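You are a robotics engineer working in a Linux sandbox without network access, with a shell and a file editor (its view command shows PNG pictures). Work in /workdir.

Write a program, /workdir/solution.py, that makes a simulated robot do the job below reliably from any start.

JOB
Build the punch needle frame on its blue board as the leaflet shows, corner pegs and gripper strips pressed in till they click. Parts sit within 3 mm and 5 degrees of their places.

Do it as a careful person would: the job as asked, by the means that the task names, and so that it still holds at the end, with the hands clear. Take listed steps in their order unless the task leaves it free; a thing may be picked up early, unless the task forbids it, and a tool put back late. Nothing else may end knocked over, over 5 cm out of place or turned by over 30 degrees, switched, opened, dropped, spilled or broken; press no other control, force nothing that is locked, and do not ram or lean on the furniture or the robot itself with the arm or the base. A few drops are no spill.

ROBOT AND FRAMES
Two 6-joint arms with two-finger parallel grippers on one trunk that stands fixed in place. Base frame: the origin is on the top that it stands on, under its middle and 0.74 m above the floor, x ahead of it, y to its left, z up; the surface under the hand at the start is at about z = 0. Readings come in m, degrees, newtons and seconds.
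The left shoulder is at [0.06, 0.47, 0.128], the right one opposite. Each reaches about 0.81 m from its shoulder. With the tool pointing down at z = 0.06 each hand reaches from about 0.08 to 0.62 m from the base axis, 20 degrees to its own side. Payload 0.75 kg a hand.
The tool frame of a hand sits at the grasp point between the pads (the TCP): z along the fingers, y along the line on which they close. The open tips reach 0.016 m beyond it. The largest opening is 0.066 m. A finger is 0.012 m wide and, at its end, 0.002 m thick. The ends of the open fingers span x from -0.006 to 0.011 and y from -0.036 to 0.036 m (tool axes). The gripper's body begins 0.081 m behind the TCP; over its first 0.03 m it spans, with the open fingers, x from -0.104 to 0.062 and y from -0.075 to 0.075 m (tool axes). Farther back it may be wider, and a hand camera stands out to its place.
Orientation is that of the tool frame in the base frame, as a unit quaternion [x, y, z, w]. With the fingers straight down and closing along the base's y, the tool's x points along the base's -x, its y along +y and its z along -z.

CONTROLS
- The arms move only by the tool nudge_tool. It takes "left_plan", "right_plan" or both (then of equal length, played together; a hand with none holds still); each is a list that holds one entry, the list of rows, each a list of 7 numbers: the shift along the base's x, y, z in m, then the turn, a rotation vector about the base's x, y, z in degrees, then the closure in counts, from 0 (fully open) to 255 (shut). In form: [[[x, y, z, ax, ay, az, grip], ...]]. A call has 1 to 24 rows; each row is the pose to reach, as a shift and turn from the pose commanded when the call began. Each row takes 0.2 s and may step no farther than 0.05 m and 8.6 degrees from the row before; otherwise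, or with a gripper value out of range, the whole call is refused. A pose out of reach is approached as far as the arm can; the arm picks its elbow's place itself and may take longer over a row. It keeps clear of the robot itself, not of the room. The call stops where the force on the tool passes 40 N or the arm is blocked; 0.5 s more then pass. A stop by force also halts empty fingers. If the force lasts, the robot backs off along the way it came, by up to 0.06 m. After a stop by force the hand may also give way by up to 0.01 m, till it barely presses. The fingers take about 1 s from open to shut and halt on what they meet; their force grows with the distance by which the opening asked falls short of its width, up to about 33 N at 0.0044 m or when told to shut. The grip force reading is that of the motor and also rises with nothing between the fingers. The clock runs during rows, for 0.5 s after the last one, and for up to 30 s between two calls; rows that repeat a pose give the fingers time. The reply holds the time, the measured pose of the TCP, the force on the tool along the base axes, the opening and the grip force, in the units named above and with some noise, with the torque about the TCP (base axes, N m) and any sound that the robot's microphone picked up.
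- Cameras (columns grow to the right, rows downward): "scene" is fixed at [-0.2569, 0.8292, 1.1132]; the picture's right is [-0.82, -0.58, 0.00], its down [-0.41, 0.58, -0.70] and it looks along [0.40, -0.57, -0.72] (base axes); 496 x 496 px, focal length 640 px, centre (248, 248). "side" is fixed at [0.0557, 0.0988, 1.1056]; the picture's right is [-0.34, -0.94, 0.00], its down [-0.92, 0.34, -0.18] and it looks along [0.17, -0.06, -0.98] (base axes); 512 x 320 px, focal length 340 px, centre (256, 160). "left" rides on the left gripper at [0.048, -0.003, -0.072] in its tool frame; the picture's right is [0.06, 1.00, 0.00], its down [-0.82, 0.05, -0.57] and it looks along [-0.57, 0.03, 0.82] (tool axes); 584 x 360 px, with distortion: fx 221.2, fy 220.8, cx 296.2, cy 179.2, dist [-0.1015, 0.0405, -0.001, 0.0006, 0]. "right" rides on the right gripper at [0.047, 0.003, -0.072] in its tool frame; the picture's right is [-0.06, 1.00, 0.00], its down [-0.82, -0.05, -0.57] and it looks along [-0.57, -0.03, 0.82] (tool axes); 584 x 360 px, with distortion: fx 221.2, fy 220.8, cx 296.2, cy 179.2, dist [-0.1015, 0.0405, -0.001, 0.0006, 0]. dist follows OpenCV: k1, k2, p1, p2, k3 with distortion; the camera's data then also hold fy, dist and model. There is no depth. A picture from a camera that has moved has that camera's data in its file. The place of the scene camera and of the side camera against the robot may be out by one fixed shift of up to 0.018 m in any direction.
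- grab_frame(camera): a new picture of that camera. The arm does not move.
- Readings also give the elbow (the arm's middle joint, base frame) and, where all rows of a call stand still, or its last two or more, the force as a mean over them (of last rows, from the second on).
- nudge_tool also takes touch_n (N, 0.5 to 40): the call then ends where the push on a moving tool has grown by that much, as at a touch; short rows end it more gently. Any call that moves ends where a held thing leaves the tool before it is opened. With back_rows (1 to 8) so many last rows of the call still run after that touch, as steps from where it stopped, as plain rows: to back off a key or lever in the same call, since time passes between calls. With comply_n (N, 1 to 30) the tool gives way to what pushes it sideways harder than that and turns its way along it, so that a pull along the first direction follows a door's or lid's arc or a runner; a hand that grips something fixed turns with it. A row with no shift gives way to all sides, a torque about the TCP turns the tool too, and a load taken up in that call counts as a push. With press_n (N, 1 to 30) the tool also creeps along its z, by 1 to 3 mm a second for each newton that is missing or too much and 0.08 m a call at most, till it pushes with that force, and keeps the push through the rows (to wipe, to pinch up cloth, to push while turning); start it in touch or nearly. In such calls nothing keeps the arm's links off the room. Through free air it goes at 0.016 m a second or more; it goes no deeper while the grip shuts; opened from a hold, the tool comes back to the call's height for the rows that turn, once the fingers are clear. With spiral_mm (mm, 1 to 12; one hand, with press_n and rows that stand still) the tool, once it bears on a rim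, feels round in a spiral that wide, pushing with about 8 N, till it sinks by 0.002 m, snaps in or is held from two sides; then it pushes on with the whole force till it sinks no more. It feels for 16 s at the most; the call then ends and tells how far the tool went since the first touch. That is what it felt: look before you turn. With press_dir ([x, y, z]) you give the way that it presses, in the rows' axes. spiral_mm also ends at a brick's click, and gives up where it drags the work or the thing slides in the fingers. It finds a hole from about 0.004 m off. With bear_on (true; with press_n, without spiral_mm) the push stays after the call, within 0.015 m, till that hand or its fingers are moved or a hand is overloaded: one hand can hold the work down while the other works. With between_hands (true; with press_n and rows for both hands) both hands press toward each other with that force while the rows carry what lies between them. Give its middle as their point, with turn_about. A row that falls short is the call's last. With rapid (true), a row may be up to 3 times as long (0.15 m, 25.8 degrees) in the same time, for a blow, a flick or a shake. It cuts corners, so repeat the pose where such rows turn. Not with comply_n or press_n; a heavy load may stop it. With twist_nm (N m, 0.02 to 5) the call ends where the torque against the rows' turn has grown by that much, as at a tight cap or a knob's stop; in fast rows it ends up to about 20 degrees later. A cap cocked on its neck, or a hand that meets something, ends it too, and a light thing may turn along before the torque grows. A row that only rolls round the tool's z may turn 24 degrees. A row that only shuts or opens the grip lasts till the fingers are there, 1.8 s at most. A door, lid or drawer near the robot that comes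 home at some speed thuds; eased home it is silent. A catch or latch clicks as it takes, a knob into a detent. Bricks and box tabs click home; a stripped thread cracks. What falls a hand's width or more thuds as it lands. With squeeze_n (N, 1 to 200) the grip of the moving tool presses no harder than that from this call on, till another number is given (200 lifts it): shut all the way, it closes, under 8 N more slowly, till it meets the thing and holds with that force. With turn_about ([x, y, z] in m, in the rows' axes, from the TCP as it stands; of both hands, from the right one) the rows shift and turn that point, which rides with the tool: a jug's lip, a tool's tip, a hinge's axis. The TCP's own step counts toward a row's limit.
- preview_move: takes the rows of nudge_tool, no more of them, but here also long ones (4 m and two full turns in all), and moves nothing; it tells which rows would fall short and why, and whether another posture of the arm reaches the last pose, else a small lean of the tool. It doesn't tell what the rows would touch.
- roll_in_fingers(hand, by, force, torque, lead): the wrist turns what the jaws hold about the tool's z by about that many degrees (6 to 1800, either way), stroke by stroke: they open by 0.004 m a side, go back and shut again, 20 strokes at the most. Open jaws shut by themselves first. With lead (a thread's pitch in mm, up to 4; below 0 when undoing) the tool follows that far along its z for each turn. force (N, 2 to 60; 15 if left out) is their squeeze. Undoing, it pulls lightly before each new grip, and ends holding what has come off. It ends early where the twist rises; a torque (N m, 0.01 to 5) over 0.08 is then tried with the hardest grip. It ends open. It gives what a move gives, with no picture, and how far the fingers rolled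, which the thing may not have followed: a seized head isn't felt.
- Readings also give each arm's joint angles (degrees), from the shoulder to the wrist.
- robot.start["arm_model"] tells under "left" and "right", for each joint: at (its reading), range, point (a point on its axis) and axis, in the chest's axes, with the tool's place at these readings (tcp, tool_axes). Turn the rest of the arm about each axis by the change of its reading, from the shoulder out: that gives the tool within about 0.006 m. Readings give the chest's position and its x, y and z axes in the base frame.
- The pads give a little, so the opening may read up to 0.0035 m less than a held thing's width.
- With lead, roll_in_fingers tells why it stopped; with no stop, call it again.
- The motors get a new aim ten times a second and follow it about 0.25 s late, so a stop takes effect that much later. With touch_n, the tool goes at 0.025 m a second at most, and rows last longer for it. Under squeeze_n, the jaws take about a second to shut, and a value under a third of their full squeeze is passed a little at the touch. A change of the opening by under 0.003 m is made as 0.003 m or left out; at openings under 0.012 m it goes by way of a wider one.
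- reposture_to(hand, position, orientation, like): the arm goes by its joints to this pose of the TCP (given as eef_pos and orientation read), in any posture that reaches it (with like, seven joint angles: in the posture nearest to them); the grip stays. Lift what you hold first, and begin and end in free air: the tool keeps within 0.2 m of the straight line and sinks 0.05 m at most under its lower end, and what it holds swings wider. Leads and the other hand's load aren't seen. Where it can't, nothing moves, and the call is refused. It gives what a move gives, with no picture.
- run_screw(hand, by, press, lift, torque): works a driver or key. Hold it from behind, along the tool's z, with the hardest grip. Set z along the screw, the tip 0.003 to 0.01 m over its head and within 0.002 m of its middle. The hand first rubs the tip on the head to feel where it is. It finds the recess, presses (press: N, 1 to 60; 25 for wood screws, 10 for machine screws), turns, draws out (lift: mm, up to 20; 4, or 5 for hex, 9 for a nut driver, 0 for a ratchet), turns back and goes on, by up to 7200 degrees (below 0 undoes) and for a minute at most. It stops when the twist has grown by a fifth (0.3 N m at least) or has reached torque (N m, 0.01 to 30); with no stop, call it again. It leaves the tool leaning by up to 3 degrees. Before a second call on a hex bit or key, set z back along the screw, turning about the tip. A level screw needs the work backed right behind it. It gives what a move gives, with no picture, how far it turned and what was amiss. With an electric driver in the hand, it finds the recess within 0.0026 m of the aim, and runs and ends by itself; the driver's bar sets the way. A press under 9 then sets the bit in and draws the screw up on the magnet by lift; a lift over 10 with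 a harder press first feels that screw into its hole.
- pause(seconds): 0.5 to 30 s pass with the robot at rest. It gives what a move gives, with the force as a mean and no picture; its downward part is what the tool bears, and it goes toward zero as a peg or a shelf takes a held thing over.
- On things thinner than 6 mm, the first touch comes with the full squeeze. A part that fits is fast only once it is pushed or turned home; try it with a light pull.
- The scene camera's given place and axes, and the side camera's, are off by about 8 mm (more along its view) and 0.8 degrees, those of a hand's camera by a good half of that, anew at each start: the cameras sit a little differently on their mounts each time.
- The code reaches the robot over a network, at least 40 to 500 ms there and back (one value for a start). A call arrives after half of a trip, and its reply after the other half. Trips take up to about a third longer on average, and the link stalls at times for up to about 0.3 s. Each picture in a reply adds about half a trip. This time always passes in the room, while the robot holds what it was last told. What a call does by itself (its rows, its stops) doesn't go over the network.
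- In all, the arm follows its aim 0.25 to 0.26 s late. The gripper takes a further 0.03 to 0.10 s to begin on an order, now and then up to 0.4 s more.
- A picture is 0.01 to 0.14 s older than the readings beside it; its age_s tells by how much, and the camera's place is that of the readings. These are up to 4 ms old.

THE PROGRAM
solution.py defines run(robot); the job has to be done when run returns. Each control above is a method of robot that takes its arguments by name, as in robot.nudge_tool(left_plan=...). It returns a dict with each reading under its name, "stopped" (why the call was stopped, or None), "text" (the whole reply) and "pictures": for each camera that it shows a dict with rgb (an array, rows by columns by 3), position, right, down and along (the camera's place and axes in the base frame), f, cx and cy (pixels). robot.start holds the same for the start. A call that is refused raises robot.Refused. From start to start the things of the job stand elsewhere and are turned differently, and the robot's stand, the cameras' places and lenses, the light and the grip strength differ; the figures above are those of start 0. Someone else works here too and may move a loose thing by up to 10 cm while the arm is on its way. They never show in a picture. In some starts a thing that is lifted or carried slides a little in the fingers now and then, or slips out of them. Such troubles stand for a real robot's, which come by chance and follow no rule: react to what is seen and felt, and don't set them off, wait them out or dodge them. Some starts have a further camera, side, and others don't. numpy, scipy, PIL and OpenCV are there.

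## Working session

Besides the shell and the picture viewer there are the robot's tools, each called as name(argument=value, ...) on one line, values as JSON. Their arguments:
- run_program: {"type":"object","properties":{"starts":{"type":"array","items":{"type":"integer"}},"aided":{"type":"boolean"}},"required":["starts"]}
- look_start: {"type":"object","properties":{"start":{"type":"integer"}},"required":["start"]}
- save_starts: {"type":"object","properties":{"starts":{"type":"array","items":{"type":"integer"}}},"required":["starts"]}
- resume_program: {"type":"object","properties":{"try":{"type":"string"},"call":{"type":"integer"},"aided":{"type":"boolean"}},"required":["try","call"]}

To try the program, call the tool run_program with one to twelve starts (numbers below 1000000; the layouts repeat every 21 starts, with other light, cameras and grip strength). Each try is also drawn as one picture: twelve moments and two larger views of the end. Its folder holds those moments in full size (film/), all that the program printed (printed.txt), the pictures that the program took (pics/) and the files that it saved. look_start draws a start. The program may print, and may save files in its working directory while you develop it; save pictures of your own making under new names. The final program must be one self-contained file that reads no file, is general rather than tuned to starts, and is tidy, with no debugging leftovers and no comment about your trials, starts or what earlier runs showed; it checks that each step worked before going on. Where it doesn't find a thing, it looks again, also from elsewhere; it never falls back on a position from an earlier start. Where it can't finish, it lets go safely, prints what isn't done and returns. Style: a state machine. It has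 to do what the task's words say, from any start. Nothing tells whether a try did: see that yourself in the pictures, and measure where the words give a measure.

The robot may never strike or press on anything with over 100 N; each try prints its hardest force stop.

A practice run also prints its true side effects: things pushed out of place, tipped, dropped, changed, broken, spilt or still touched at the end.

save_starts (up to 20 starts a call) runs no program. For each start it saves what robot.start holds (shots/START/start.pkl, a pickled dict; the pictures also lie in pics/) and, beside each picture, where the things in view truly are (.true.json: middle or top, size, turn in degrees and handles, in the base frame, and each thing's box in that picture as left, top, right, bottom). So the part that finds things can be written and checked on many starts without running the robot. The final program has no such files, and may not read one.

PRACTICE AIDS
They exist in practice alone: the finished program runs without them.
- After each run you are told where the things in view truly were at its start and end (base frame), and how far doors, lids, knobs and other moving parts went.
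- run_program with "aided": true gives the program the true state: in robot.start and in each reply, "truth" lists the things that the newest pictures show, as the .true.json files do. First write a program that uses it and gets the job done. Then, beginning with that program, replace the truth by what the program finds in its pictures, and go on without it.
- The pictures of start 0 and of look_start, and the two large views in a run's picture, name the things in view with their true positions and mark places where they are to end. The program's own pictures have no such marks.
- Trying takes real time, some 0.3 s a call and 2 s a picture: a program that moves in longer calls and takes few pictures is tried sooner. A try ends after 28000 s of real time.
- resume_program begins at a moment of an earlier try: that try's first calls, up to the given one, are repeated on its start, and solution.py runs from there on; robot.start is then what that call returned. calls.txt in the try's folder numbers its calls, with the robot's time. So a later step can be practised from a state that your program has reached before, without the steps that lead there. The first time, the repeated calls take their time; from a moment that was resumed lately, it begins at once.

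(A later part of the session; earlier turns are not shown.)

```bash
cd /workdir && cat src/e_world.py src/f_find.py
```

```text
# ------------------------------------------------------------------ what is known

HANDS = ("left", "right")
OFFSET, SAG, BASE, TOOL, DRIFT, MOUNT = (slice(a, b) for a, b in ((0, 6), (6, 10), (10, 16), (16, 22), (22, 28), (28, 34)))
ARM_TERMS = 34
DRIFT_SPREAD = six(0.0003, 0.0012)
ARM_SPREAD = np.r_[0.012, 0.008, 0.012, 0.035, 0.035, 0.04, 0.001, 0.002, 0.005, 0.005,
                   six((0.006, 0.003, 0.002), (0.004, 0.008, 0.003)), six(0.0006, 0.003), DRIFT_SPREAD, six(0.005, 0.005)]
MODEL_ERROR = np.diag(six(0.00015, 0.0015) ** 2)
GOOD, SURE = 0.65, 0.88
MOVED = {kind: six((0.004, 0.004, 0.002), (0.03, 0.03, 0.05)) for kind in KIT}
MOVED.update(board=six((0.003, 0.003, 0), (0, 0, 0.008)), peg=six((0.003, 0.003, 0.002), (0.1, 0.1, 0.2)))
ON_THE_LEVEL = six((1, 1, 0.2), (0.2, 0.2, 1))
SLIPPED, ROLLED = six((0.004, 0.0005, 0.003), (0.02, 0.12, 0.02)), six((0.0004, 0.0004, 0), (0, 0, 0.01))


def camera_pose(frame):
    u, _, v = np.linalg.svd(np.array([frame["right"], frame["down"], frame["along"]]).T)
    return pose(frame["position"], u @ v)


def unspun(T, way):
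    """A round part's pose, turned about its own z till its x points most nearly that way."""
    y = unit(np.cross(T[:3, 2], way))
    return pose(T[:3, 3], np.c_[np.cross(y, T[:3, 2]), y, T[:3, 2]])


def hanging(T, down):
    """A peg's pose with its x toward `down`, unless the peg itself points that way."""
    return unspun(T, down if abs(T[:3, 2] @ down) < 0.9 else X)


@dataclass(eq=False)
class Body:
    """The board or a part. T is its pose in the room, or in the tool frame of the hand that holds it."""
    kind: str
    slot: slice
    T: np.ndarray = None
    holder: str = None
    width: float = 0.0
    last_pose: np.ndarray = None
    seen: int = -1
    missed: int = 0
    queries: int = 0
    placed: bool = False
    pins_known: bool = False
    moves: int = 0
    failed_grasps: list = field(default_factory=list)

    @property
    def shape(self):
        return SHAPES[self.kind]


class World:
    """A Kalman filter over the errors of both arms and their cameras and the poses of the board and the parts."""

    def __init__(self, arms, start):
        self.chains = {h: arms[h].chain for h in HANDS}
        self.stated_mount = {h: inverse(arms[h].T) @ camera_pose(start["pictures"][h]) for h in HANDS}
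        self.first = {h: i * ARM_TERMS for i, h in enumerate(HANDS)}
        self.errors = {h: np.zeros(ARM_TERMS) for h in HANDS}
        self.last_q = {h: arms[h].q for h in HANDS}
        kinds = ["board"] + [kind for kind, count in KIT.items() for _ in range(count)]
        self.bodies = [Body(kind, slice(2 * ARM_TERMS + 6 * i, 2 * ARM_TERMS + 6 * i + 6)) for i, kind in enumerate(kinds)]
        self.board, self.parts = self.bodies[0], self.bodies[1:]
        self.P = np.diag(np.r_[ARM_SPREAD, ARM_SPREAD, np.zeros(6 * len(kinds))] ** 2)
        self.rng = np.random.default_rng(0)
        self.clock = 0

    def columns(self, hand, terms):
        return slice(self.first[hand] + terms.start, self.first[hand] + terms.stop)

    def tool(self, hand, q):
        """The tool's true pose at these readings, and its twist for each term of the state."""
        e, chain = self.errors[hand], self.chains[hand]
        load = chain.gravity(q)[1:5]
        T, points, axes = chain.forward(q + e[OFFSET] + np.r_[0, e[SAG] * load, 0])
        base = pose(chain.shoulder + e[BASE][:3], turn(e[BASE][3:])) @ pose(-chain.shoulder)
        T = nudged(base @ T @ nudged(np.eye(4), e[TOOL]), e[DRIFT])
        H = np.zeros((6, len(self.P)))
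        H[:, self.columns(hand, OFFSET)] = joints = np.r_[np.cross(points, axes).T, axes.T]
        H[:, self.columns(hand, SAG)] = joints[:, 1:5] * load
        H[:, self.columns(hand, BASE)] = twists(chain.shoulder)
        H[:, self.columns(hand, TOOL)] = twists(T[:3, 3], T[:3, :3])
        H[:, self.columns(hand, DRIFT)] = twists(T[:3, 3])
        return T, H

    def reading_for(self, hand, goal):
        """What the arm must read for the tool to be truly at the goal."""
        aim = goal
        for _ in range(4):
            aim = nudged(aim, step_between(self.tool(hand, self.chains[hand].inverse(aim))[0], goal))
        return aim

    def mount(self, hand):
        return nudged(self.stated_mount[hand], self.errors[hand][MOUNT])

    def camera(self, picture):
        T, H = self.tool(picture.hand, picture.q)
        C = T @ self.mount(picture.hand)
        H[:, self.columns(picture.hand, MOUNT)] = twists(C[:3, 3], T[:3, :3])
        return C, H

    def locate(self, body):
        """A body's pose in the room, and its twist for each term of the state."""
        parent, H = self.tool(body.holder, self.last_q[body.holder]) if body.holder else (np.eye(4), np.zeros((6, len(self.P))))
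        T = parent @ body.T
        H[:, body.slot] = twists(T[:3, 3], parent[:3, :3])
        return T, H

    def put(self, body, T, spread, holder=None):
        """Starts a body's estimate anew."""
        body.T, body.holder, body.missed = T, holder, 0
        self.P[body.slot, :] = self.P[:, body.slot] = 0
        self.loosen(body, spread)

    def attach(self, body, T, host):
        """Starts a body's estimate anew, at a pose that is fixed to another body."""
        J = np.eye(len(self.P))
        J[body.slot] = 0
        J[body.slot, host.slot] = twists(host.T[:3, 3] - T[:3, 3])
        body.T, self.P = T, J @ self.P @ J.T
        self.loosen(body, six(0.0003, 0.004))

    def forget(self, body):
        body.last_pose = self.locate(body)[0]
        body.T, body.holder, body.missed, body.placed, body.failed_grasps = None, None, 0, False, []

    def loose_parts(self):
        return [part for part in self.parts if part.T is not None and not part.holder and not part.placed]

    def rehome(self, body, holder):
        """From now on the body moves with that hand, or stays in the room."""
        T, H = self.locate(body)
        parent, parent_terms = self.tool(holder, self.last_q[holder]) if holder else (np.eye(4), 0)
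        J = np.eye(len(self.P))
        J[body.slot] = np.linalg.solve(twists(T[:3, 3], parent[:3, :3]), H - parent_terms)
        self.P = J @ self.P @ J.T
        body.T, body.holder = inverse(parent) @ T, holder

    def grip(self, body, hand, planned):
        """The closing pads centre the body and square it; along them it stays where it was."""
        self.rehome(body, hand)
        tip = pose(FINGER_TIP)
        if body.kind == "peg":
            body.T = unspun(body.T, planned[:3, 0])
        slip = step_between(tip, body.T @ inverse(planned) @ tip)
        free = np.array([1, 0, 1, 0, 1, 0])
        body.T = nudged(tip, slip * free) @ inverse(tip) @ planned
        self.P[body.slot, :] *= free[:, None]
        self.P[:, body.slot] *= free
        self.loosen(body, six(0.0004, 0.05 if body.kind == "peg" else (0.012, 0.012, 0.005)))
        body.placed = False

    def save(self):
        return self.P.copy(), {h: e.copy() for h, e in self.errors.items()}, [body.T for body in self.bodies]

    def restore(self, saved):
        self.P, self.errors = saved[0].copy(), {h: e.copy() for h, e in saved[1].items()}
        for body, T in zip(self.bodies, saved[2]):
            body.T, body.missed = T, 0

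    def loosen(self, body, spread, axes=np.eye(3)):
        self.loosen_together([body], spread, FINGER_TIP if body.holder else body.T[:3, 3], axes)

    def loosen_together(self, bodies, spread, pivot, axes=np.eye(3)):
        """Allows that the bodies have shifted, and turned about the pivot, as one."""
        J = np.zeros((len(self.P), 6))
        for body in bodies:
            J[body.slot] = twists(pivot - body.T[:3, 3], axes) * spread
        self.P = self.P + J @ J.T

    def follow_arm(self, hand, q):
        """The part of the arm's error that no term explains is forgotten as the arm moves on."""
        keep = np.exp(-norm(q - self.last_q[hand]) / 0.4 - 0.01)
        drift = self.columns(hand, DRIFT)
        self.errors[hand][DRIFT] *= keep
        self.P[drift, :] *= keep
        self.P[:, drift] *= keep
        self.P[drift, drift] += np.diag(DRIFT_SPREAD ** 2) * (1 - keep ** 2)
        self.last_q[hand] = q

    def shift_state(self, change):
        for hand in HANDS:
            self.errors[hand] = self.errors[hand] + change[self.columns(hand, slice(0, ARM_TERMS))]
        for body in self.bodies:
            if body.T is not None:
                T = nudged(body.T, change[body.slot])
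                body.T = unspun(T, body.T[:3, 0]) if body.kind == "peg" else T

    def relation(self, picture, body):
        """The camera's and the body's pose, and the body's step against the camera for each term of the state."""
        C, camera_terms = self.camera(picture)
        T, body_terms = self.locate(body) if body else self.tool(picture.hand, picture.q)
        return C, T, twists(-T[:3, 3]) @ (body_terms - camera_terms)

    def absorb(self, picture, body, match):
        """Corrects the state by a match that was made with the present covariance."""
        C, T, H = self.relation(picture, body)
        cross = self.P @ H.T
        cover = H @ cross + MODEL_ERROR
        wanted = inverse(C) @ nudged(T, (H @ cross) @ np.linalg.solve(cover, match.step))
        gain = np.linalg.solve(cover, cross.T).T
        self.shift_state(gain @ match.step)
        C, T, _ = self.relation(picture, body)
        self.shift_state(gain @ step_between(T, C @ wanted))
        self.P -= cross @ np.linalg.solve(np.eye(6) + match.information @ cover, match.information) @ cross.T
        self.P = (self.P + self.P.T) / 2

    def constrain(self, H, gap, spread, gate=np.inf):
        """Takes in that H times the state's error is `gap`, unless that is too unlikely."""
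        cross = self.P @ H.T
        weigh = np.linalg.inv(H @ cross + np.diag(spread ** 2))
        if gap @ weigh @ gap > gate ** 2:
            return False
        self.shift_state(cross @ weigh @ gap)
        self.P -= cross @ weigh @ cross.T
        return True

    def screens(self, body):
        """What may stand between a camera and the body."""
        return [(other.shape, self.locate(other)[0], -2e-4 if other.placed else 5e-4)
                for other in self.bodies if other is not body and other.T is not None]

    def match(self, picture, body):
        """Fits a body (None for the camera's own fingers) to the picture; None where too little of it shows."""
        C, T, H = self.relation(picture, body)
        cover = H @ self.P @ H.T + MODEL_ERROR
        if body is None:
            outline = Outline(picture, C, finger_shape(picture.width), T, [], own=True)
        else:
            outline = Outline(picture, C, body.shape, T, self.screens(body))
        if outline.count < 12 or outline.scant and outline.sway(cover) > 1.5:
            return None
        match = outline.fit(cover, self.rng)
        if body and (body.holder or match.edges > 0.85 and match.count >= 40):
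            match.fill = 1.0
        return match if match.count >= max(12, outline.count / 3) and (match.quality > 0.8 or not outline.scant) else None

    def match_moved(self, picture, body, match):
        """Allows that a body has moved or slipped, if it then fits clearly better than by the given match."""
        tight = self.P
        self.loosen(body, SLIPPED if body.holder else MOVED[body.kind] * (ON_THE_LEVEL if self.unevenness(body) is not None else 1))
        wide = self.match(picture, body)
        if wide and wide.count >= 20 and wide.quality > max(0.8 if body.holder else 0.75, match.quality + 0.05 + 5 / wide.count):
            return wide
        self.P = tight
        return match

    def learn_mount(self, pictures):
        """Finds how one camera truly sits on its gripper from the outline of the fingers."""
        for picture in sorted(pictures, key=lambda p: -getattr(self.match(p, None), "quality", 0)):
            match = self.match(picture, None)
            if match and match.quality > 0.85:
                self.absorb(picture, None, match)

    def observe(self, picture):
        """Fits all that the picture should show, the surest first, and notes what has moved or is gone."""
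        self.clock += 1
        self.follow_arm(picture.hand, picture.q)
        picture.mask_fingers(self.mount(picture.hand))
        picture.matches = {}
        for body in sorted((b for b in self.bodies if b.T is not None), key=self.doubt):
            if body.kind == "peg" and not (body.holder or body.placed):
                self.loosen(body, ROLLED)
            match = self.match(picture, body)
            if match is None:
                continue
            if match.quality < SURE and not body.placed:
                match = self.match_moved(picture, body, match)
            picture.matches[body] = match
            if match.quality > GOOD:
                self.absorb(picture, body, match)
                self.lay_flat(body)
                body.seen, body.missed = self.clock, 0
            elif match.quality < 0.45 and match.edges < 0.7 and match.count >= 20:
                body.missed += 1
        picture.camera = self.camera(picture)[0]

    def is_there(self, part):
        """Whether the last picture showed the part. Once that was twice in question, it is enough that none spoke against it."""
        there = part.seen == self.clock or (part.queries >= 2 and not part.missed)
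        if not there:
            part.queries, part.missed = part.queries + 1, part.missed + 2
        return there

    def doubt(self, body):
        """How far the body's middle may be off."""
        return np.sqrt(np.trace(self.P[body.slot, body.slot][:3, :3]))

    def on_felt(self, points, margin=0.0):
        return (abs(carry(inverse(self.board.T), points)[..., :2]) < FELT_HALF - margin).all(-1)

    def unevenness(self, body):
        """For a part that lies about level on the felt or the table, the rise and the turn that would make it lie exactly so."""
        if body.holder or body is self.board:
            return None
        peg, centre = body.kind == "peg", body.T[:3, 3]
        T = hanging(body.T, -Z) if peg else body.T
        axis = np.argmax(abs(T[2, :3]))
        tilt = swing(T[:3, axis] * np.sign(T[2, axis]), Z)
        gap = np.r_[BOARD_TOP * self.on_felt(centre) + body.shape.high[axis] - centre[2], tilt[:2]]
        near = abs(gap[0]) < 0.002 and norm(tilt) < (0.12 if peg else 0.03)
        even = self.on_felt(centre, 0.015) or not self.on_felt(carry(T, body.shape.corners), -0.006).any()
        return gap if near and even else None

    def lay_flat(self, body):
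        peg, gap = body.kind == "peg", self.unevenness(body)
        if peg and not body.holder:
            body.T = hanging(body.T, -Z)
        if gap is not None and self.P[body.slot, body.slot][2, 2] > 0.0002 ** 2:
            spread = np.array([0.0003, 0.03, 0.03] if peg else [0.00015, 0.002, 0.002])
            self.constrain(np.eye(len(self.P))[body.slot][2:5], gap, spread, gate=4)

# ------------------------------------------------------------------ finding things


class TopView:
    """Pictures laid onto a map of the bench, the steepest and nearest view counting most."""

    LOW, CELL, CELLS = np.array([-0.1, -0.76]), 0.002, (350, 740)

    def __init__(self, pictures):
        self.pictures = pictures
        self.points = np.zeros((*self.CELLS, 3), np.float32)
        self.points[..., :2] = self.LOW + self.CELL * np.moveaxis(np.indices(self.CELLS), 0, 2)

    def layers(self, heights, sources):
        """The maps of some images of each picture, taken at these heights, and where anything was seen."""
        self.points[..., 2] = heights
        sums, total = 0, np.zeros(self.CELLS, np.float32)
        for picture in self.pictures:
            local = carry(inverse(picture.camera).astype(np.float32), self.points)
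            squared = (local ** 2).sum(2)
            pixels = picture.project(local)
            shown = (lookup(picture.room, pixels) > 2) & (local[..., 2] ** 2 > 0.2 * squared) & (local[..., 2] > 0)
            weight = (shown * (squared < 0.33) * (picture.camera[2, 3] / squared / 3) ** 6).astype(np.float32)
            sums = sums + weight * np.array([lookup(image, pixels) for image in sources(picture)])
            total += weight
        return sums / np.maximum(total, 1e-9) / 255, total > 1e-4

    def kernel(self, boxes, yaw, rim):
        """Weights that sum to one inside the boxes (x0, x1, half width) and to minus one in a rim round them."""
        reach = int((max(np.hypot(max(-a, b), w) for a, b, w in boxes) + 1.5 * rim) / self.CELL) + 1
        u, v = np.tensordot(turn(-Z * yaw)[:2, :2], (np.indices((2 * reach + 1,) * 2) - reach) * self.CELL, 1)
        gap = np.min([np.maximum(np.maximum(a - u, u - b), abs(v) - w) for a, b, w in boxes], axis=0)
        inside, round_it = gap < 0, (gap > rim / 3) & (gap < rim)
        return (inside / inside.sum() - round_it / round_it.sum()).astype(np.float32)

    def peaks(self, scores, yaws, count, apart):
        """The best places as (score, x, y, yaw), given a map of scores for each yaw."""
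        best, best_yaw = np.full(self.CELLS, -1, np.float32), np.zeros(self.CELLS)
        for yaw in yaws:
            score = scores(yaw)
            best_yaw[score > best] = yaw
            best = np.maximum(best, score)
        i, j = np.nonzero(best >= cv2.dilate(best, np.ones((2 * int(apart / self.CELL) + 1,) * 2)))
        order = np.argsort(-best[i, j])[:count]
        return [(best[a, b], *self.points[a, b, :2].astype(float), best_yaw[a, b]) for a, b in zip(i[order], j[order])]

    def slide(self, layer, boxes, yaw, rim):
        return cv2.filter2D(layer.astype(np.float32), -1, self.kernel(boxes, yaw, rim), borderType=cv2.BORDER_REPLICATE)

    def shift(self, layer, by):
        move = np.float32([[1, 0, -by[1] / self.CELL], [0, 1, -by[0] / self.CELL]])
        return cv2.warpAffine(layer, move, layer.shape[::-1])


def ground(world, points, solids=()):
    """The height of the table, the board or the given flat-lying bodies under each point."""
    heights = BOARD_TOP * (abs(carry(inverse(world.board.T), points)[..., :2]) < BOARD_HALF).all(-1)
    for body in solids:
        local = carry(inverse(body.T), points)[..., :2]
        for box in body.shape.boxes:
            top = carry(body.T, (box[:3] + box[3:]) / 2)[2] + (box[5] - box[2]) / 2
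            heights = np.maximum(heights, top * ((local > box[:2]) & (local < box[3:5])).all(-1))
    return heights


def resting(world, kind, x, y, yaw, solids=()):
    """The pose in which a part comes to rest there: a peg on its side, the others right way up."""
    shape, way = SHAPES[kind], turn(Z * yaw) @ X
    if kind == "peg":
        floor = ground(world, np.array([x, y, 0]) + way * HEAD_LENGTH / 2, solids)
        return flat(x, y, floor + HEAD_RADIUS, yaw) @ pose(R=turn(Y * np.pi / 2))
    along = np.linspace(-1, 1, 40) * shape.high[0]
    floor = ground(world, np.array([x, y, 0]) + np.outer(along, way), solids)
    slopes = (floor[None, 20:] - floor[:20, None]) / (along[None, 20:] - along[:20, None])
    middles = floor[:20, None] - slopes * along[:20, None]
    best = np.unravel_index(middles.argmax(), middles.shape)
    return flat(x, y, middles[best] + shape.high[2], yaw) @ pose(R=turn(-Y * np.arctan(slopes[best])))


def find_board(world, pictures):
    top = TopView(pictures)
    (felt, wood), seen = top.layers(BOARD_TOP, lambda p: p.chances[[FELT, WOOD]])
    outline = [(-FELT_HALF[0], FELT_HALF[0], FELT_HALF[1])]
    score, x, y, yaw = top.peaks(lambda a: top.slide(np.where(seen, felt, 0.4), outline, a, 0.05), np.arange(-24, 25, 3) * DEG, 1, 0.01)[0]
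    if score < 0.3:
        return False

    def rack_likeness(T):
        near = (abs(carry(inverse(T), top.points) - RACK_CENTRE)[..., :2] < RACK_HALF[:2] + (-0.02, 0.015)).all(-1)
        return wood[near].mean()

    T = max((flat(x, y, 0, yaw), flat(x, y, 0, yaw + np.pi)), key=lambda T: rack_likeness(T) + 0.15 * T[0, 0])
    world.put(world.board, T, six((0.015, 0.02, 0), (0, 0, 0.03)))
    return True


def lock_on_board(world, pictures):
    """Starts from each of the clearest pictures of one camera in turn, and keeps the fit that most edges agree with."""

    def support(picture):
        match = world.match(picture, world.board)
        return match.count * match.quality ** 3 if match else 0

    ranked = sorted(pictures, key=support, reverse=True)
    before, outcomes = world.save(), []
    for first in range(3):
        world.restore(before)
        for picture in ranked[first:] + ranked[:first]:
            world.observe(picture)
        outcomes.append((sum(map(support, pictures)), world.save()))
    world.restore(max(outcomes, key=lambda outcome: outcome[0])[1])


def hole_likeness(picture):
    """Dark spots in light wood."""
    bright = picture.tone.sum(2)
    around = cv2.morphologyEx(bright, cv2.MORPH_CLOSE, cv2.getStructuringElement(cv2.MORPH_ELLIPSE, (15, 15)))
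    wooden = cv2.morphologyEx(picture.chances[WOOD], cv2.MORPH_CLOSE, np.ones((13, 13)))
    return np.clip((1 - bright / around - 0.15) * 3, 0, 1) * wooden


def peg_guesses(world, top, solids):
    (brown,), _ = top.layers(ground(world, top.points, solids) + 0.008, lambda p: [p.chances[BROWN]])
    outline = [(0, HEAD_LENGTH, HEAD_RADIUS), (-SHANK_LENGTH, 0, SHANK_RADIUS)]
    places = [[world.board.T @ pose(RACK_CENTRE + ((i - 1.5) * RACK_PITCH, 0, RACK_HALF[2]))] for i in range(4)]
    for bar, end in itertools.product(solids, (SHORT_NOTCH, -SHORT_NOTCH)):
        if bar.kind == "short bar" and bar.placed:
            places.append([bar.T @ pose((end, 0, BAR_HEIGHT / 2 + proud)) for proud in (0, 0.005, 0.01, 0.015)])
    for score, x, y, yaw in top.peaks(lambda a: top.slide(brown, outline, a, 0.007), np.arange(0, 360, 15) * DEG, 10, 0.008):
        if score > 0.2:
            lying = resting(world, "peg", x, y, yaw, solids)
            head = carry(lying, Z * HEAD_LENGTH / 2)
            places.append([pose(head, turn(Z * a * DEG)) @ pose(-head) @ lying for a in (0, 45, -45, 90, -90, 135, -135, 180)]
                          + [pose(head + Z * (HEAD_LENGTH - HEAD_RADIUS), DOWN)])
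    return places


def guesses(world, pictures, kind):
    """Likely places of parts of one kind, each as a list of poses to choose from."""
    top, shape = TopView(pictures), SHAPES[kind]
    solids = [b for b in world.bodies if b.T is not None and not b.holder and b.kind in ("board", "long bar", "short bar")]
    if kind == "peg":
        return peg_guesses(world, top, solids)
    heights = ground(world, top.points) + 0.013 if "bar" in kind else ground(world, top.points, solids) + 0.008
    outline = [(shape.low[0], shape.high[0], shape.high[1])]
    (colour, holes), seen = top.layers(heights, lambda p: [p.chances[shape.stuff], hole_likeness(p) if kind == "long bar" else p.room * 0])
    if kind == "long bar":
        rack = (abs(carry(inverse(world.board.T), top.points) - RACK_CENTRE)[..., :2] < RACK_HALF[:2] + 0.008).all(-1)
        colour = np.where(seen & ~rack & world.on_felt(top.points, 0.004), colour, 0.1)
        holes = cv2.dilate(np.where(rack, 0, holes).astype(np.float32), np.ones((5, 5)))

    def scores(yaw):
        score = top.slide(colour, outline, yaw, 0.012)
        if kind == "long bar":
            half = turn(Z * yaw)[:2, 0] * LONG_NOTCH
            score += 0.6 * np.minimum(top.shift(holes, half), top.shift(holes, -half))
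        return score

    def poses(x, y, yaw):
        low, high = resting(world, kind, x, y, yaw), resting(world, kind, x, y, yaw, solids)
        levels = [low] if np.allclose(low, high) else [low, high] if "bar" in kind else [high, shifted(high, -Z * GROOVE_DEPTH), low]
        return [T @ pose(R=turn(X * roll * DEG)) for roll in ((0, 90, -90, 180) if "bar" in kind else (0,)) for T in levels]

    return [poses(*place) for score, *place in top.peaks(scores, np.arange(0, 180, 3) * DEG, 6, 0.012) if score > 0.2]


def put_to_test(world, pictures, part, T):
    """Fits a guess to the pictures that show it best; gives how well it fits, and the better pose."""
    screens = world.screens(part)

    def worth(picture):
        local = carry(inverse(picture.camera) @ T, part.shape.corners * 0.8)
        return (picture.room_at(local) > 3).mean() ** 2 / norm(local.mean(0)) ** 2

    cover = np.diag((six(0.002, (0.08, 0.08, 0.25)) if part.kind == "peg" else six((0.004, 0.004, 0.002), (0.04, 0.04, 0.04))) ** 2)
    qualities = []
    for picture in sorted(pictures, key=worth, reverse=True)[:4]:
        outline = Outline(picture, picture.camera, part.shape, T, screens)
        if outline.count >= 10 and len(qualities) < 3:
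            match = outline.fit(cover, world.rng)
            qualities.append(match.quality)
            if match.quality > 0.5:
                T, cover = nudged(T, match.step), np.linalg.inv(np.linalg.inv(cover) + match.information) + np.diag(six(0.0007, 0.005) ** 2)
            elif len(qualities) == 2 and max(qualities) < 0.5:
                break
    return (np.mean(sorted(qualities)[-2:]) if qualities else 0), T


def find_parts(world, pictures):
    """Looks in the pictures for the parts whose places aren't known."""
    for kind in KIT:
        lost = [part for part in world.parts if part.kind == kind and part.T is None]
        found = []
        former = [[part.last_pose] for part in lost if part.last_pose is not None]
        for poses in guesses(world, pictures, kind) + former if lost and pictures else []:
            tests = []
            for T in poses:
                quality, T = put_to_test(world, pictures, lost[0], T)
                tests.append((quality - 0.04 * bool(tests), T))
                if quality > SURE:
                    break
            found.append(max(tests, key=lambda test: test[0]))
        for quality, T in sorted(found, key=lambda test: -test[0]):
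            core = carry(T, np.linspace(0.6 * SHAPES[kind].low, 0.6 * SHAPES[kind].high, 5) * (Z if kind == "peg" else X))
            taken = any(other.shape.distance(carry(inverse(world.locate(other)[0]), core)).mean() < 0.002
                        for other in world.parts if other.kind == kind and other.T is not None)
            if lost and quality > GOOD and not taken:
                part = lost.pop()
                world.put(part, T, six(0.0015, 0.12 if kind == "peg" else 0.025))
                part.pins_known = False
```

```bash
cd /workdir && cat src/h_hand.py src/i_frame.py; cat dev/util.py dev/ed.py dev/main.py
```

```text
# ------------------------------------------------------------------ hands

JOINT_SETS = np.array(list(itertools.product((0, 1), repeat=6)))[1:]
JOINT_JUMP = np.array([0.08, 0.08, 0.1, 0.2, 0.25, 0.2]) * DEG


def viewpoint(target, yaw, distance, slant=0.0):
    """The tool's pose at which the free part of its camera's picture shows the target."""
    R = turn(Z * yaw) @ turn(Y * (16 * DEG - slant)) @ DOWN
    return pose(np.array(target) - R @ (SIGHT * distance + CAMERA_PLACE), R)


class Hand:
    """An arm with its gripper and its camera, moved in the terms of the room."""

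    def __init__(self, arm, world, planner, palette):
        self.arm, self.name, self.world, self.planner, self.palette = arm, arm.name, world, planner, palette
        self.side = 1 if self.name == "left" else -1
        self.other = None

    @property
    def T(self):
        return self.world.tool(self.name, self.arm.q)[0]

    @property
    def load(self):
        return next((part for part in self.world.parts if part.holder == self.name), None)

    def points(self):
        """Points on the hand and on what it holds, in the tool frame."""
        points, part = hand_points(self.arm.width), self.load
        if part:
            corners = part.shape.corners
            points = np.vstack([points, carry(part.T, np.linspace(corners[:4], corners[4:], 9).reshape(-1, 3))])
        return points

    def take_readings(self):
        self.other.arm.read(self.arm.reply)
        for hand in (self, self.other):
            self.world.follow_arm(hand.name, hand.arm.q)

    def snap(self):
        self.arm.rest()
        self.take_readings()
        self.check_load()
        picture = Picture(self.arm.robot.grab_frame(camera=self.name)["pictures"][self.name], self.name, self.arm.q, self.arm.width)
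        self.palette.classify(picture)
        return picture

    def look(self):
        picture = self.snap()
        self.world.observe(picture)
        return picture

    def open_to(self, width):
        if abs(width - self.arm.width) > 0.0015 or self.arm.grip == 255:
            self.arm.set_opening(width)

    def close(self):
        self.arm.set_opening(0)
        self.arm.rest()
        self.take_readings()

    def check_load(self):
        part = self.load
        if part and self.arm.width < part.width - 0.005:
            self.world.forget(part)
            raise Setback(f"the {part.kind} slipped out of the {self.name} hand")

    def run(self, postures):
        free = self.arm.run(postures)
        self.take_readings()
        self.check_load()
        if not free:
            self.planner.failures[self.name].append(self.world.tool(self.name, postures[-1])[0])
            raise Setback(f"the {self.name} arm didn't get there: {self.arm.reply['stopped'] or 'out of reach'}")

    def slide(self, *goals, stride=0.012):
        """Goes straight through poses nearby."""
        stops = [self.arm.T] + [self.world.reading_for(self.name, goal) for goal in goals]
        self.run([q for a, b in zip(stops, stops[1:]) for q in self.arm.line(a, b, stride)])

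    def raised(self, T):
        """The pose above T in which all clears the parts, drawn in as far as the arm's reach calls for."""
        T = shifted(T, Z * max(0, CARRY_HEIGHT - carry(T, self.points())[:, 2].min()))
        inward = unit((self.arm.chain.shoulder - T[:3, 3]) * (1, 1, 0))
        for _ in range(10):
            if self.planner.posture(self.name, T)[2] > JOINT_LOW[2]:
                break
            T = shifted(T, 0.004 * inward)
        return T

    def risk(self, postures):
        """How near a way comes to the fixtures, the parts, the other hand and the joints' limits."""
        offset = self.world.errors[self.name][OFFSET]
        points = np.array([carry(self.arm.chain.forward(q + offset)[0], self.points()[::3]) for q in postures])
        other = carry(self.other.T, self.other.points()[::7])
        gaps = (self.planner.fixture_gap(points).min(1) - 0.025, points[..., 2].min(1) - CARRY_HEIGHT + 0.004,
                norm(points[:, ::3, None] - other, axis=3).min((1, 2)) - 0.08, np.array([joint_margin(q) for q in postures]))
        return sum(max(0, min(0, gap[0], gap[-1]) - gap.min()) for gap in gaps) + 1e-4 * len(postures)

    def travel(self, goal):
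        """Goes up, over and down, by way of the board's middle where the direct way is tight."""
        arm, reading = self.arm, lambda T: self.world.reading_for(self.name, T)
        start, end = self.raised(self.T), self.raised(goal)
        middle = (start[:3, 3] + end[:3, 3]) / 2
        hubs = [middle + 0.02 * Z] + [np.array([0.3, y, middle[2] + 0.01]) for y in (middle[1], 0.25 * self.side)]
        routes = []
        for vias in [[]] + [[pose(hub, T[:3, :3]) for T in (start, end)] for hub in hubs]:
            stops = [arm.chain.inverse(reading(T)) for T in (start, *vias, end)]
            routes.append([stops[0]] + [q for a, b in zip(stops, stops[1:]) for q in arm.between(a, b)])
            if self.risk(routes[-1]) < 0.008:
                break
        route = min(routes, key=self.risk)
        self.run(arm.line(arm.T, reading(start), 0.02) + route[1:] + arm.line(reading(end), reading(goal), 0.02))

    def settle(self, goal, marks, tolerance, tries=8, scale=np.diag([1, 1, 0.4])):
        """Turns as few joints as will do till the marks, points in the tool frame, are where the goal has them."""
        arm, aim = self.arm, self.world.reading_for(self.name, goal)
        for attempt in range(tries + 1):
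            T, points, axes = arm.chain.forward(arm.q)
            at = carry(T, marks)
            miss = (carry(aim, marks) - at) @ scale
            worst = norm(miss, axis=1).max()
            if worst < tolerance or attempt == tries:
                return worst
            wanted = np.r_[miss.ravel() / np.sqrt(len(at)), 0.015 * step_between(T, aim)[3:]]
            levers = np.cross(axes[:, None], at - points[:, None]) @ scale / np.sqrt(len(at))
            J = np.c_[levers.reshape(6, -1), 0.015 * axes].T
            options = []
            for moved in JOINT_SETS:
                K = J * moved
                change = np.linalg.solve(K.T @ K + 1e-5 * np.eye(6), K.T @ wanted)
                options.append((norm(wanted - K @ change) ** 2 + norm(K * JOINT_JUMP) ** 2, change))
            self.run([arm.q + min(options, key=lambda option: option[0])[1]])

    def see(self, part):
        self.look()
        if not self.world.is_there(part):
            raise Setback(f"the {part.kind} is not where it was")

    def approach(self, goal):
        """Goes to a pose with the other hand out of the way, and opens if there is no load."""
        self.other.park()
        self.travel(goal)
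        if not self.load:
            self.open_to(FULL_OPENING)

    def look_about(self, goal):
        """Looks from both sides of a pose, where the load hides less of what lies under it."""
        for offset in (-0.07, 0.05):
            T = self.raised(goal @ pose(X * offset))
            if np.isfinite(self.planner.awkwardness(self.name, T)) and self.planner.fixture_gap(carry(T, self.points())).min() > 0:
                self.travel(T)
                self.look()

    def take(self, part, move):
        """From over the part: closes round it, and makes sure that the pads have its width between them."""
        aim = lambda: self.world.locate(part)[0] @ move.grasp.tool
        depth = FINGER_TIP[2] - carry(inverse(move.grasp.tool), part.shape.corners)[:, 2].clip(0).min() + 0.005
        part.failed_grasps.append(move.grasp.tool)
        self.open_to(move.opening)
        self.slide(backed(aim(), depth))
        self.look()
        self.settle(backed(aim(), depth), FINGER_TIP[None], 0.0007, tries=4)
        self.slide(aim(), stride=0.008)
        self.settle(aim(), FINGER_TIP[None], 0.001, tries=2, scale=np.eye(3))
        self.close()
        if not -0.0037 < self.arm.width - move.grasp.width < 0.0025:
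            self.world.loosen(part, SLIPPED if part.holder else MOVED[part.kind])
            raise Setback(f"the fingers missed the {part.kind}")
        self.world.grip(part, self.name, inverse(move.grasp.tool))
        part.width, part.failed_grasps = move.grasp.width, []
        if part.kind == "peg":
            part.T = hanging(part.T, Z)

    def height_over(self, aim, marks):
        return (carry(self.T, marks) - carry(aim, marks))[:, 2].mean()

    def arc_at(self, aim, marks):
        """The way that the marks go at the aim as the shoulder turns down."""
        _, points, axes = self.arm.chain.forward(self.arm.q)
        return np.cross(axes[1], carry(aim, marks).mean(0) - points[1])

    def line_up(self, aim, marks, tolerance):
        """Settles the load a little over the aim, on the arc along which the shoulder would lower it there."""
        arc = self.arc_at(aim, marks)
        rise = arc / arc[2]
        self.settle(shifted(aim, 0.0035 * rise), marks, tolerance, 10, np.array([X, Y, (-rise[0], -rise[1], 0.15)]))

    def lower(self, aim, marks, depth, leans):
        """Lowers the load by the shoulder alone till it is that far under the aim, or bears on something."""
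        arm = self.arm
        slack = (arm.play(arm.q) + arm.q - arm.command)[1]
        first = slack - (self.height_over(aim, marks) + depth + 0.0015) / self.arc_at(aim, marks)[2]
        for angle in [max(first, 0.2 * DEG)] + [0.4 * DEG] * (leans - 1):
            if self.height_over(aim, marks) > -depth:
                arm.lean(angle)
                self.take_readings()

    def push_till_click(self, most_force, most_way):
        """Pushes straight down, harder while it gets no farther. Each joint's command leads by what that force bends it."""
        arm, force = self.arm, 0.0
        floor = arm.T[2, 3] - most_way
        while force <= most_force and arm.T[2, 3] > floor and not arm.clicked:
            T, points, axes = arm.chain.forward(arm.q + self.world.errors[self.name][OFFSET])
            levers, height = -np.cross(axes, carry(T, FINGER_TIP) - points)[:, 2], arm.T[2, 3]
            descent = arm.chain.inverse(shifted(arm.T, -0.003 * Z)) - arm.q
            way = np.sign(descent) * (abs(descent) > 0.1 * DEG)
            if not arm.lead_to(arm.q + descent + way * arm.play(arm.q) + force * levers / STIFFNESS, way):
                break
            force += 4 * (height - arm.T[2, 3] < 0.0015)
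        arm.lead_to(arm.q, np.zeros(6))
        self.take_readings()

    def let_go(self, opening):
        part = self.load
        self.open_to(opening)
        self.world.rehome(part, None)
        self.world.loosen(part, six(0.002, 0.1) if part.kind == "peg" else six(0.0007, (0.015, 0.015, 0.005)))
        self.slide(backed(self.T, HOVER))

    def park(self):
        if self.side * self.T[1, 3] < 0.36 or self.T[2, 3] < 0.12:
            self.travel(pose((0.28, 0.42 * self.side, 0.16), turn(-Z * self.side * 30 * DEG) @ DOWN))

# ------------------------------------------------------------------ the frame

ENTRY = {"long bar": 0.0, "short bar": BAR_HEIGHT, "peg": SHANK_LENGTH, "long strip": GROOVE_DEPTH, "short strip": GROOVE_DEPTH}
MARKS = {kind: np.outer((1, -1), X * reach) for kind, reach in
         (("long bar", LONG_NOTCH), ("short bar", SHORT_NOTCH), ("long strip", 0.07), ("short strip", 0.055))}
MARKS["peg"] = -SHANK_LENGTH * Z[None]
IN_SLOT = {"long bar": (0.02, 0.02, 0.004), "short bar": (0.014, 0.006, 0.028), "peg": (0.003, 0.003, 0.019),
           "long strip": (0.002, 0.002, 0.0027), "short strip": (0.002, 0.002, 0.0027)}
UNSEATED = {"short bar": six((0.004, 0.0003, 0.005), (0.01, 0.05, 0)), "peg": six((0, 0, 0.004), 0.01),
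            "long strip": six((0.002, 0.0002, 0.002), (0.03, 0.02, 0)), "short strip": six((0.002, 0.0002, 0.002), (0.03, 0.025, 0))}
LEEWAY = {"peg": 0.005, "long strip": 0.0015, "short strip": 0.0015}
IN_LINE, LEVEL = np.array([0.003, 0.002, 0.003]), 0.003


@dataclass(eq=False)
class Slot:
    """A part's place in the frame, and the places of the bars that carry it."""
    kind: str
    nominal: np.ndarray
    hosts: list = field(default_factory=list)
    part: Body = None
    clicked: bool = False
    tries: int = 0
    lead: int = 0


class Frame:
    """The leaflet's steps as slots in their order. The frame stands wherever its first long bar has come to lie."""

    def __init__(self, world):
        self.world, self.site = world, None
        self.longs = [Slot("long bar", flat(0, side * SHORT_NOTCH, BAR_HEIGHT / 2, 0)) for side in (1, -1)]
        self.shorts = [Slot("short bar", flat(end * LONG_NOTCH, 0, BAR_HEIGHT / 2, np.pi / 2), self.longs) for end in (1, -1)]
        pegs = [Slot("peg", bar.nominal @ pose((end * SHORT_NOTCH, 0, BAR_HEIGHT / 2)), [bar]) for bar in self.shorts for end in (1, -1)]
        strips = [Slot(bar.kind.replace("bar", "strip"), bar.nominal @ pose(Z * ((BAR_HEIGHT + STRIP_HEIGHT) / 2 - GROOVE_DEPTH)), [bar])
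                  for bar in self.longs + self.shorts]
        self.slots = self.longs + self.shorts + pegs + strips

    def choose_site(self):
        """A place on the felt that the building arm reaches well and that few parts have to leave."""
        board = self.world.board.T

        def cost(site):
            covered = sum(self.overlaps(site, SITE_HALF + 0.01, part) for part in self.world.loose_parts() if part.kind != "long bar")
            return covered + ((site[1, 3] - 0.17) / 0.06) ** 2 + 10 * (site[1, 3] < 0.11)

        ends = FELT_HALF[1] - SITE_HALF[0] - 0.015
        self.site = min((board @ flat(-0.02, along, BOARD_TOP, np.pi / 2) for along in np.arange(-0.1, ends, 0.005)), key=cost)

    @staticmethod
    def overlaps(T, half, part):
        """Whether a part reaches into the rectangle of these half sizes round T."""
        corners = part.shape.corners
        points = carry(inverse(T) @ part.T, np.linspace(corners[:4], corners[4:], 25).reshape(-1, 3))
        return (abs(points[:, :2]) < half).all(1).any()

    def bar_pose(self, slot):
        """The pose of the bar in a slot, taken the way round that the slot has."""
        T = slot.part.T
        return T if T[:3, 0] @ (self.site @ slot.nominal)[:3, 0] > 0 else T @ HALF_TURN

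    def follow_bars(self):
        first = next((slot for slot in self.longs if slot.part and slot.part.placed), None)
        if first:
            self.site = levelled(self.bar_pose(first)) @ inverse(first.nominal)

    def seat(self, slot):
        """Where the part of a slot has to end, by the bars that are there."""
        self.follow_bars()
        if not slot.hosts:
            return self.site @ slot.nominal
        if len(slot.hosts) == 1:
            return self.bar_pose(slot.hosts[0]) @ inverse(slot.hosts[0].nominal) @ slot.nominal
        a, b = (carry(self.bar_pose(host), X * slot.nominal[0, 3]) for host in slot.hosts)
        return flat(*(a + b) / 2, np.arctan2(*(a - b)[1::-1]))

    def goals(self, slot):
        """The seat, with some leeway in height, in each turn that the part may have; over a peg, the camera is best inside the frame."""
        seat = shifted(self.seat(slot), Z * LEEWAY.get(slot.kind, 0))
        if slot.kind != "peg":
            return [(0.0, seat), (0.0, seat @ HALF_TURN)]
        inward = unit((self.site[:3, 3] - seat[:3, 3]) * (1, 1, 0))
        return [(1 - T[:3, 0] @ inward, T) for T in (seat @ flat(0, 0, 0, yaw * DEG) for yaw in range(15, 360, 30))]

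    def misfit(self, slot, part):
        """How far a part's ends are from their places: along the slot, across it and in height."""
        T, marks = inverse(self.seat(slot)) @ part.T, MARKS[slot.kind]
        if T[2, 2] < 0.95:
            return np.full(3, np.inf)
        return abs(carry(T if T[0, 0] > 0 else T @ HALF_TURN, marks) - marks).max(0)

    def parts(self):
        return [slot.part for slot in self.slots if slot.part and slot.part.placed]

    def is_pinned(self, slot):
        """Whether the slot's part has clicked, or lies under one that has."""
        return slot.clicked or any(self.is_pinned(other) for other in self.slots if slot in other.hosts)

    def review(self):
        """Notes which part is in which slot. What is pinned stays; what carries something, while it is seen about there."""
        self.follow_bars()
        pinned = [slot for slot in self.slots if self.is_pinned(slot)]
        carriers = [host for slot in self.slots if slot.part for host in slot.hosts]
        for part in self.world.parts:
            part.placed = any(slot.part is part for slot in pinned)
        for slot in (slot for slot in self.slots if slot not in pinned):
            slot.part, reach = None, np.add(IN_SLOT[slot.kind], 0.005 * (slot in carriers))
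            for part in self.world.loose_parts() if all(host.part for host in slot.hosts) else ():
                if not slot.part and part.kind == slot.kind and (self.misfit(slot, part) < reach).all():
                    slot.part, part.placed = part, True

    def notch_gaps(self, slot, T):
        """From the notches of a short bar at T to those of the long bars, in the axes of its seat."""
        notches = np.array([carry(self.bar_pose(host), X * slot.nominal[0, 3]) for host in slot.hosts])
        return (notches - carry(T, MARKS[slot.kind])) @ self.seat(slot)[:3, :3]

    def skew(self, slot):
        """The turn that would set a short bar's seat square to the long bars."""
        along = sum(self.bar_pose(host)[:3, 0] for host in slot.hosts) @ self.seat(slot)[:3, :3]
        return np.arctan2(along[0], -along[1])

    def is_done(self, slot):
        if slot.part is None or "bar" not in slot.kind or self.is_pinned(slot):
            return self.is_pinned(slot)
        if slot.hosts:
            return self.misfit(slot, slot.part)[2] < LEVEL
        return any(short.part for short in self.shorts) or (self.misfit(slot, slot.part) < IN_LINE * (1 + 0.15 * slot.tries)).all()

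    def undone(self):
        return [slot for slot in self.slots if not self.is_done(slot)]

    def step(self):
        """The slots that are left of the leaflet's present step."""
        undone = self.undone()
        return [slot for slot in undone if slot.kind == undone[0].kind]

    def blockers(self, slot):
        seat, half = self.seat(slot), SHAPES[slot.kind].high[:2] + 0.008
        return [part for part in self.world.loose_parts() if self.overlaps(seat, half, part)]

    def loosen(self, shift=0 * Z, scale=1.0):
        """Work on the frame may have shifted it a little, and its bars against each other, above all till the pegs are in."""
        for part in self.parts():
            part.T = shifted(part.T, shift)
        self.world.loosen_together(self.parts(), scale * six((0.002, 0.002, 0), (0, 0, 0.012)), self.site[:3, 3])
        play = 0.3 if any(slot.clicked for slot in self.slots) else scale
        for bar in self.longs + self.shorts:
            riders = [slot.part for slot in self.slots if slot.part and slot.part.placed and (slot is bar or slot.hosts == [bar])]
            if riders:
                self.world.loosen_together(riders, play * six((0.0007, 0.0007, 0), (0, 0, 0.005)), riders[0].T[:3, 3])
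import sys,pickle,cv2,numpy as np,glob,os
sys.path.insert(0,'/workdir')
from sheet import sheet
from tr import truth
np.set_printoptions(suppress=True,precision=3,linewidth=200)
def rundir(r): return r if os.path.isdir(r) else glob.glob('/workdir/runs/'+r+'*')[0]
def readlog(r,name='log.pkl'):
    L=[];f=open(rundir(r)+'/'+name,'rb')
    while True:
        try:L.append(pickle.load(f))
        except (EOFError,pickle.UnpicklingError): return L
def frames(r):
    """(n, hand, picture dict, last reading)"""
    d=rundir(r);last=None;out=[];F=iter(sorted((f for f in glob.glob(d+'/pics/*.png') if not os.path.basename(f).startswith('000_')),key=lambda f:int(os.path.basename(f).split('_')[0])))
    for n,name,kw,rep in readlog(r):
        if 'left_eef_pos' in rep:last=rep
        if name in('grab_frame','start'):
            for h,p in rep['pictures'].items():
                f=next(F) if n else f'{d}/pics/000_{h}.png'
                if h in('left','right'): out.append((n,h,dict(p,n=n,rgb=cv2.imread(f)[:,:,::-1].copy()),last))
    return out
def lib(*mods):
    import types
    m=types.ModuleType('sol');sys.modules['sol']=m
    for f in sorted(glob.glob('/workdir/src/*.py')):
        if not mods or os.path.basename(f)[0] in mods: exec(compile(open(f).read(),f,'exec'),m.__dict__)
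    return m
def snap(path):
    """library + dev log helpers, and the job of a snapshot (no robot)"""
    S=lib();exec(compile(open('/workdir/dev/log.py').read(),'log.py','exec'),S.__dict__)
    r,n=path.split(':');return S,S.load_snapshot(f'{rundir(r)}/snap/{n}.pkl')
def plot(panels,path='/workdir/v/a.png',w=1400,h=190):
    """panels: list of (title,[series])"""
    col=[(200,80,0),(0,110,255),(0,160,0),(0,0,200),(160,0,160),(90,90,90)];ims=[]
    for t,ss in panels:
        im=np.full((h,w,3),255,np.uint8);lo=min(np.min(s) for s in ss);hi=max(np.max(s) for s in ss)+1e-9;n=max(len(s) for s in ss)
        Y=lambda v:int(h-8-(v-lo)/(hi-lo)*(h-16));X=lambda i:int(45+i*(w-55)/max(n-1,1))
        st=10**np.floor(np.log10((hi-lo)/2));st*=2 if (hi-lo)/st>10 else 1
        for v in np.arange(np.ceil(lo/st)*st,hi,st): cv2.line(im,(45,Y(v)),(w,Y(v)),(225,)*3);cv2.putText(im,'%g'%round(v,4),(0,Y(v)+4),0,.4,(0,0,0))
        for i in range(0,n,10 if n<300 else 50): cv2.line(im,(X(i),0),(X(i),h),(235,)*3);cv2.putText(im,str(i),(X(i),h-1),0,.3,(0,0,0))
        for s,c in zip(ss,col):
            P=np.array([(X(i),Y(v)) for i,v in enumerate(s)],np.int32);cv2.polylines(im,[P],False,c,1,cv2.LINE_AA)
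            for p in P: cv2.circle(im,tuple(p),1,c,-1)
        cv2.putText(im,t,(50,14),0,.5,(0,0,0));ims.append(im)
    cv2.imwrite(path,np.vstack(ims))
def sub(f,a,b):
    f='/workdir/src/'+[x for x in __import__('os').listdir('/workdir/src') if x[0]==f][0]
    s=open(f).read();assert s.count(a)==1,(f,s.count(a),a);open(f,'w').write(s.replace(a,b))
def span(f,a,b,new):
    f='/workdir/src/'+[x for x in __import__('os').listdir('/workdir/src') if x[0]==f][0]
    s=open(f).read();assert s.count(a)==1,(f,s.count(a),a);i=s.index(a);j=s.index(b,i+1) if b else len(s);open(f,'w').write(s[:i]+new+s[j:])
def rel(T): return np.r_[T[:3,3]*1e3,turn_of(T[:3,:3])/DEG].round(1)
JOB=[None]
def _d(a):
    j=JOB[0]
    if isinstance(a,Body): return f'p{j.world.bodies.index(a)}'
    if isinstance(a,Slot): return f's{j.frame.slots.index(a)}'
    if isinstance(a,Move): return f'[{a.hand} c{a.cost:.1f} o{(a.opening or 0)*1e3:.0f} g{rel(a.grasp.tool@pose(FINGER_TIP))[:3] if a.grasp else ""} at{a.goal[:3,3].round(3) if a.goal is not None else ""}]'
    return str(a)
def _state(name):
    f=getattr(Job,name)
    def g(s,*a):
        if name=='choose':
            snapshot(s)
            if s.frame.site is not None:
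                s.frame.review();note('  frame',' '.join(f'{i}:{(s.frame.misfit(x,x.part)*1e3).round(1)}{"C"*x.clicked}' for i,x in enumerate(s.frame.slots) if x.part and (x is s.__dict__.get('_last') or i==1)),*[f'gaps {(s.frame.notch_gaps(x,s.frame.bar_pose(x))*1e3).round(1).tolist()} skew {s.frame.skew(x)/DEG:.1f}' for x in s.frame.shorts if x.part and x is s.__dict__.get('_last')])
        else:
            note(name.upper(),*map(_d,a),f't={s.hands["left"].arm.reply["t"]:.0f}');s._last=next((x for x in a if isinstance(x,Slot)),None)
        try: return f(s,*a)
        except Setback as e: note('SETBACK',e);raise
    g.__name__=name;setattr(Job,name,g)
for _n in 'survey choose check search examine pick hand_over set_down fit gauge adjust nudge press recover inspect finish'.split(): _state(_n)
def _wrap(cls,name,after):
    f=getattr(cls,name)
    def g(s,*a,**k):
        n=ROBOT_LOG[0].n;r=f(s,*a,**k);note('   ',name,after(s,r,*a),f'({ROBOT_LOG[0].n-n})');return r
    setattr(cls,name,g)
_wrap(Hand,'settle',lambda s,r,*a:f'{r*1e3:.2f}')
_wrap(Hand,'take',lambda s,r,p,m:f'w{s.arm.width*1e3:.1f} {rel(p.T@m.grasp.tool)}')
def _sunk(s,r,aim,marks,*a): return f'{((carry(s.T,marks)-carry(aim,marks))*1e3).round(1).tolist()} F{s.arm.force.round(0)}'
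_wrap(Hand,'lower',_sunk)
_wrap(Job,'insert',lambda s,r,*a:f'{r}')
_lead=Arm.lead_to;LEADS=[]
def _l(s,c,w):
    T=s.T;r=_lead(s,c,w);LEADS.append(f"{(s.T[2,3]-T[2,3])*1e3:.1f}/{s.force[2]:.0f}/{norm(s.force[:2]):.0f}");return r
Arm.lead_to=_l
_pt=Hand.push_till_click
def _p(s,a,b):
    LEADS.clear();T=s.T;r=_pt(s,a,b);note('    push',s.arm.clicked,' '.join(LEADS),'drift',((s.T-T)[:2,3]*1e3).round(1));return r
Hand.push_till_click=_p
_wrap(Picture,'ribbing',lambda s,r,*a:f'{r*1e3:.1f}')
_ff=find_parts
def find_parts(world,pictures):
    t=time.process_time();_ff(world,pictures);note('   find_parts lost',[i for i,b in enumerate(world.bodies) if b.T is None],f'{time.process_time()-t:.0f}s')
_rv=Job.finish
def _fin(s):
    note('  final',' '.join(f'{i}:{(s.frame.misfit(x,x.part)*1e3).round(1)}' for i,x in enumerate(s.frame.slots) if x.part and x.part.T is not None and not x.part.holder and all(h.part for h in x.hosts)));_rv(s)
Job.finish=_fin
def print(*a,_p=print,**k):
    if not str(a[0]).startswith('Setback'): _p(*a,**k)
def run(robot):
    global MOST_SETBACKS;MOST_SETBACKS=12
    job=JOB[0]=begin(robot)
    try: job.run(job.choose)
    except Exception:
        import traceback;note(traceback.format_exc());raise
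    note('END cpu',round(time.process_time()),'setbacks',job.setbacks)
```

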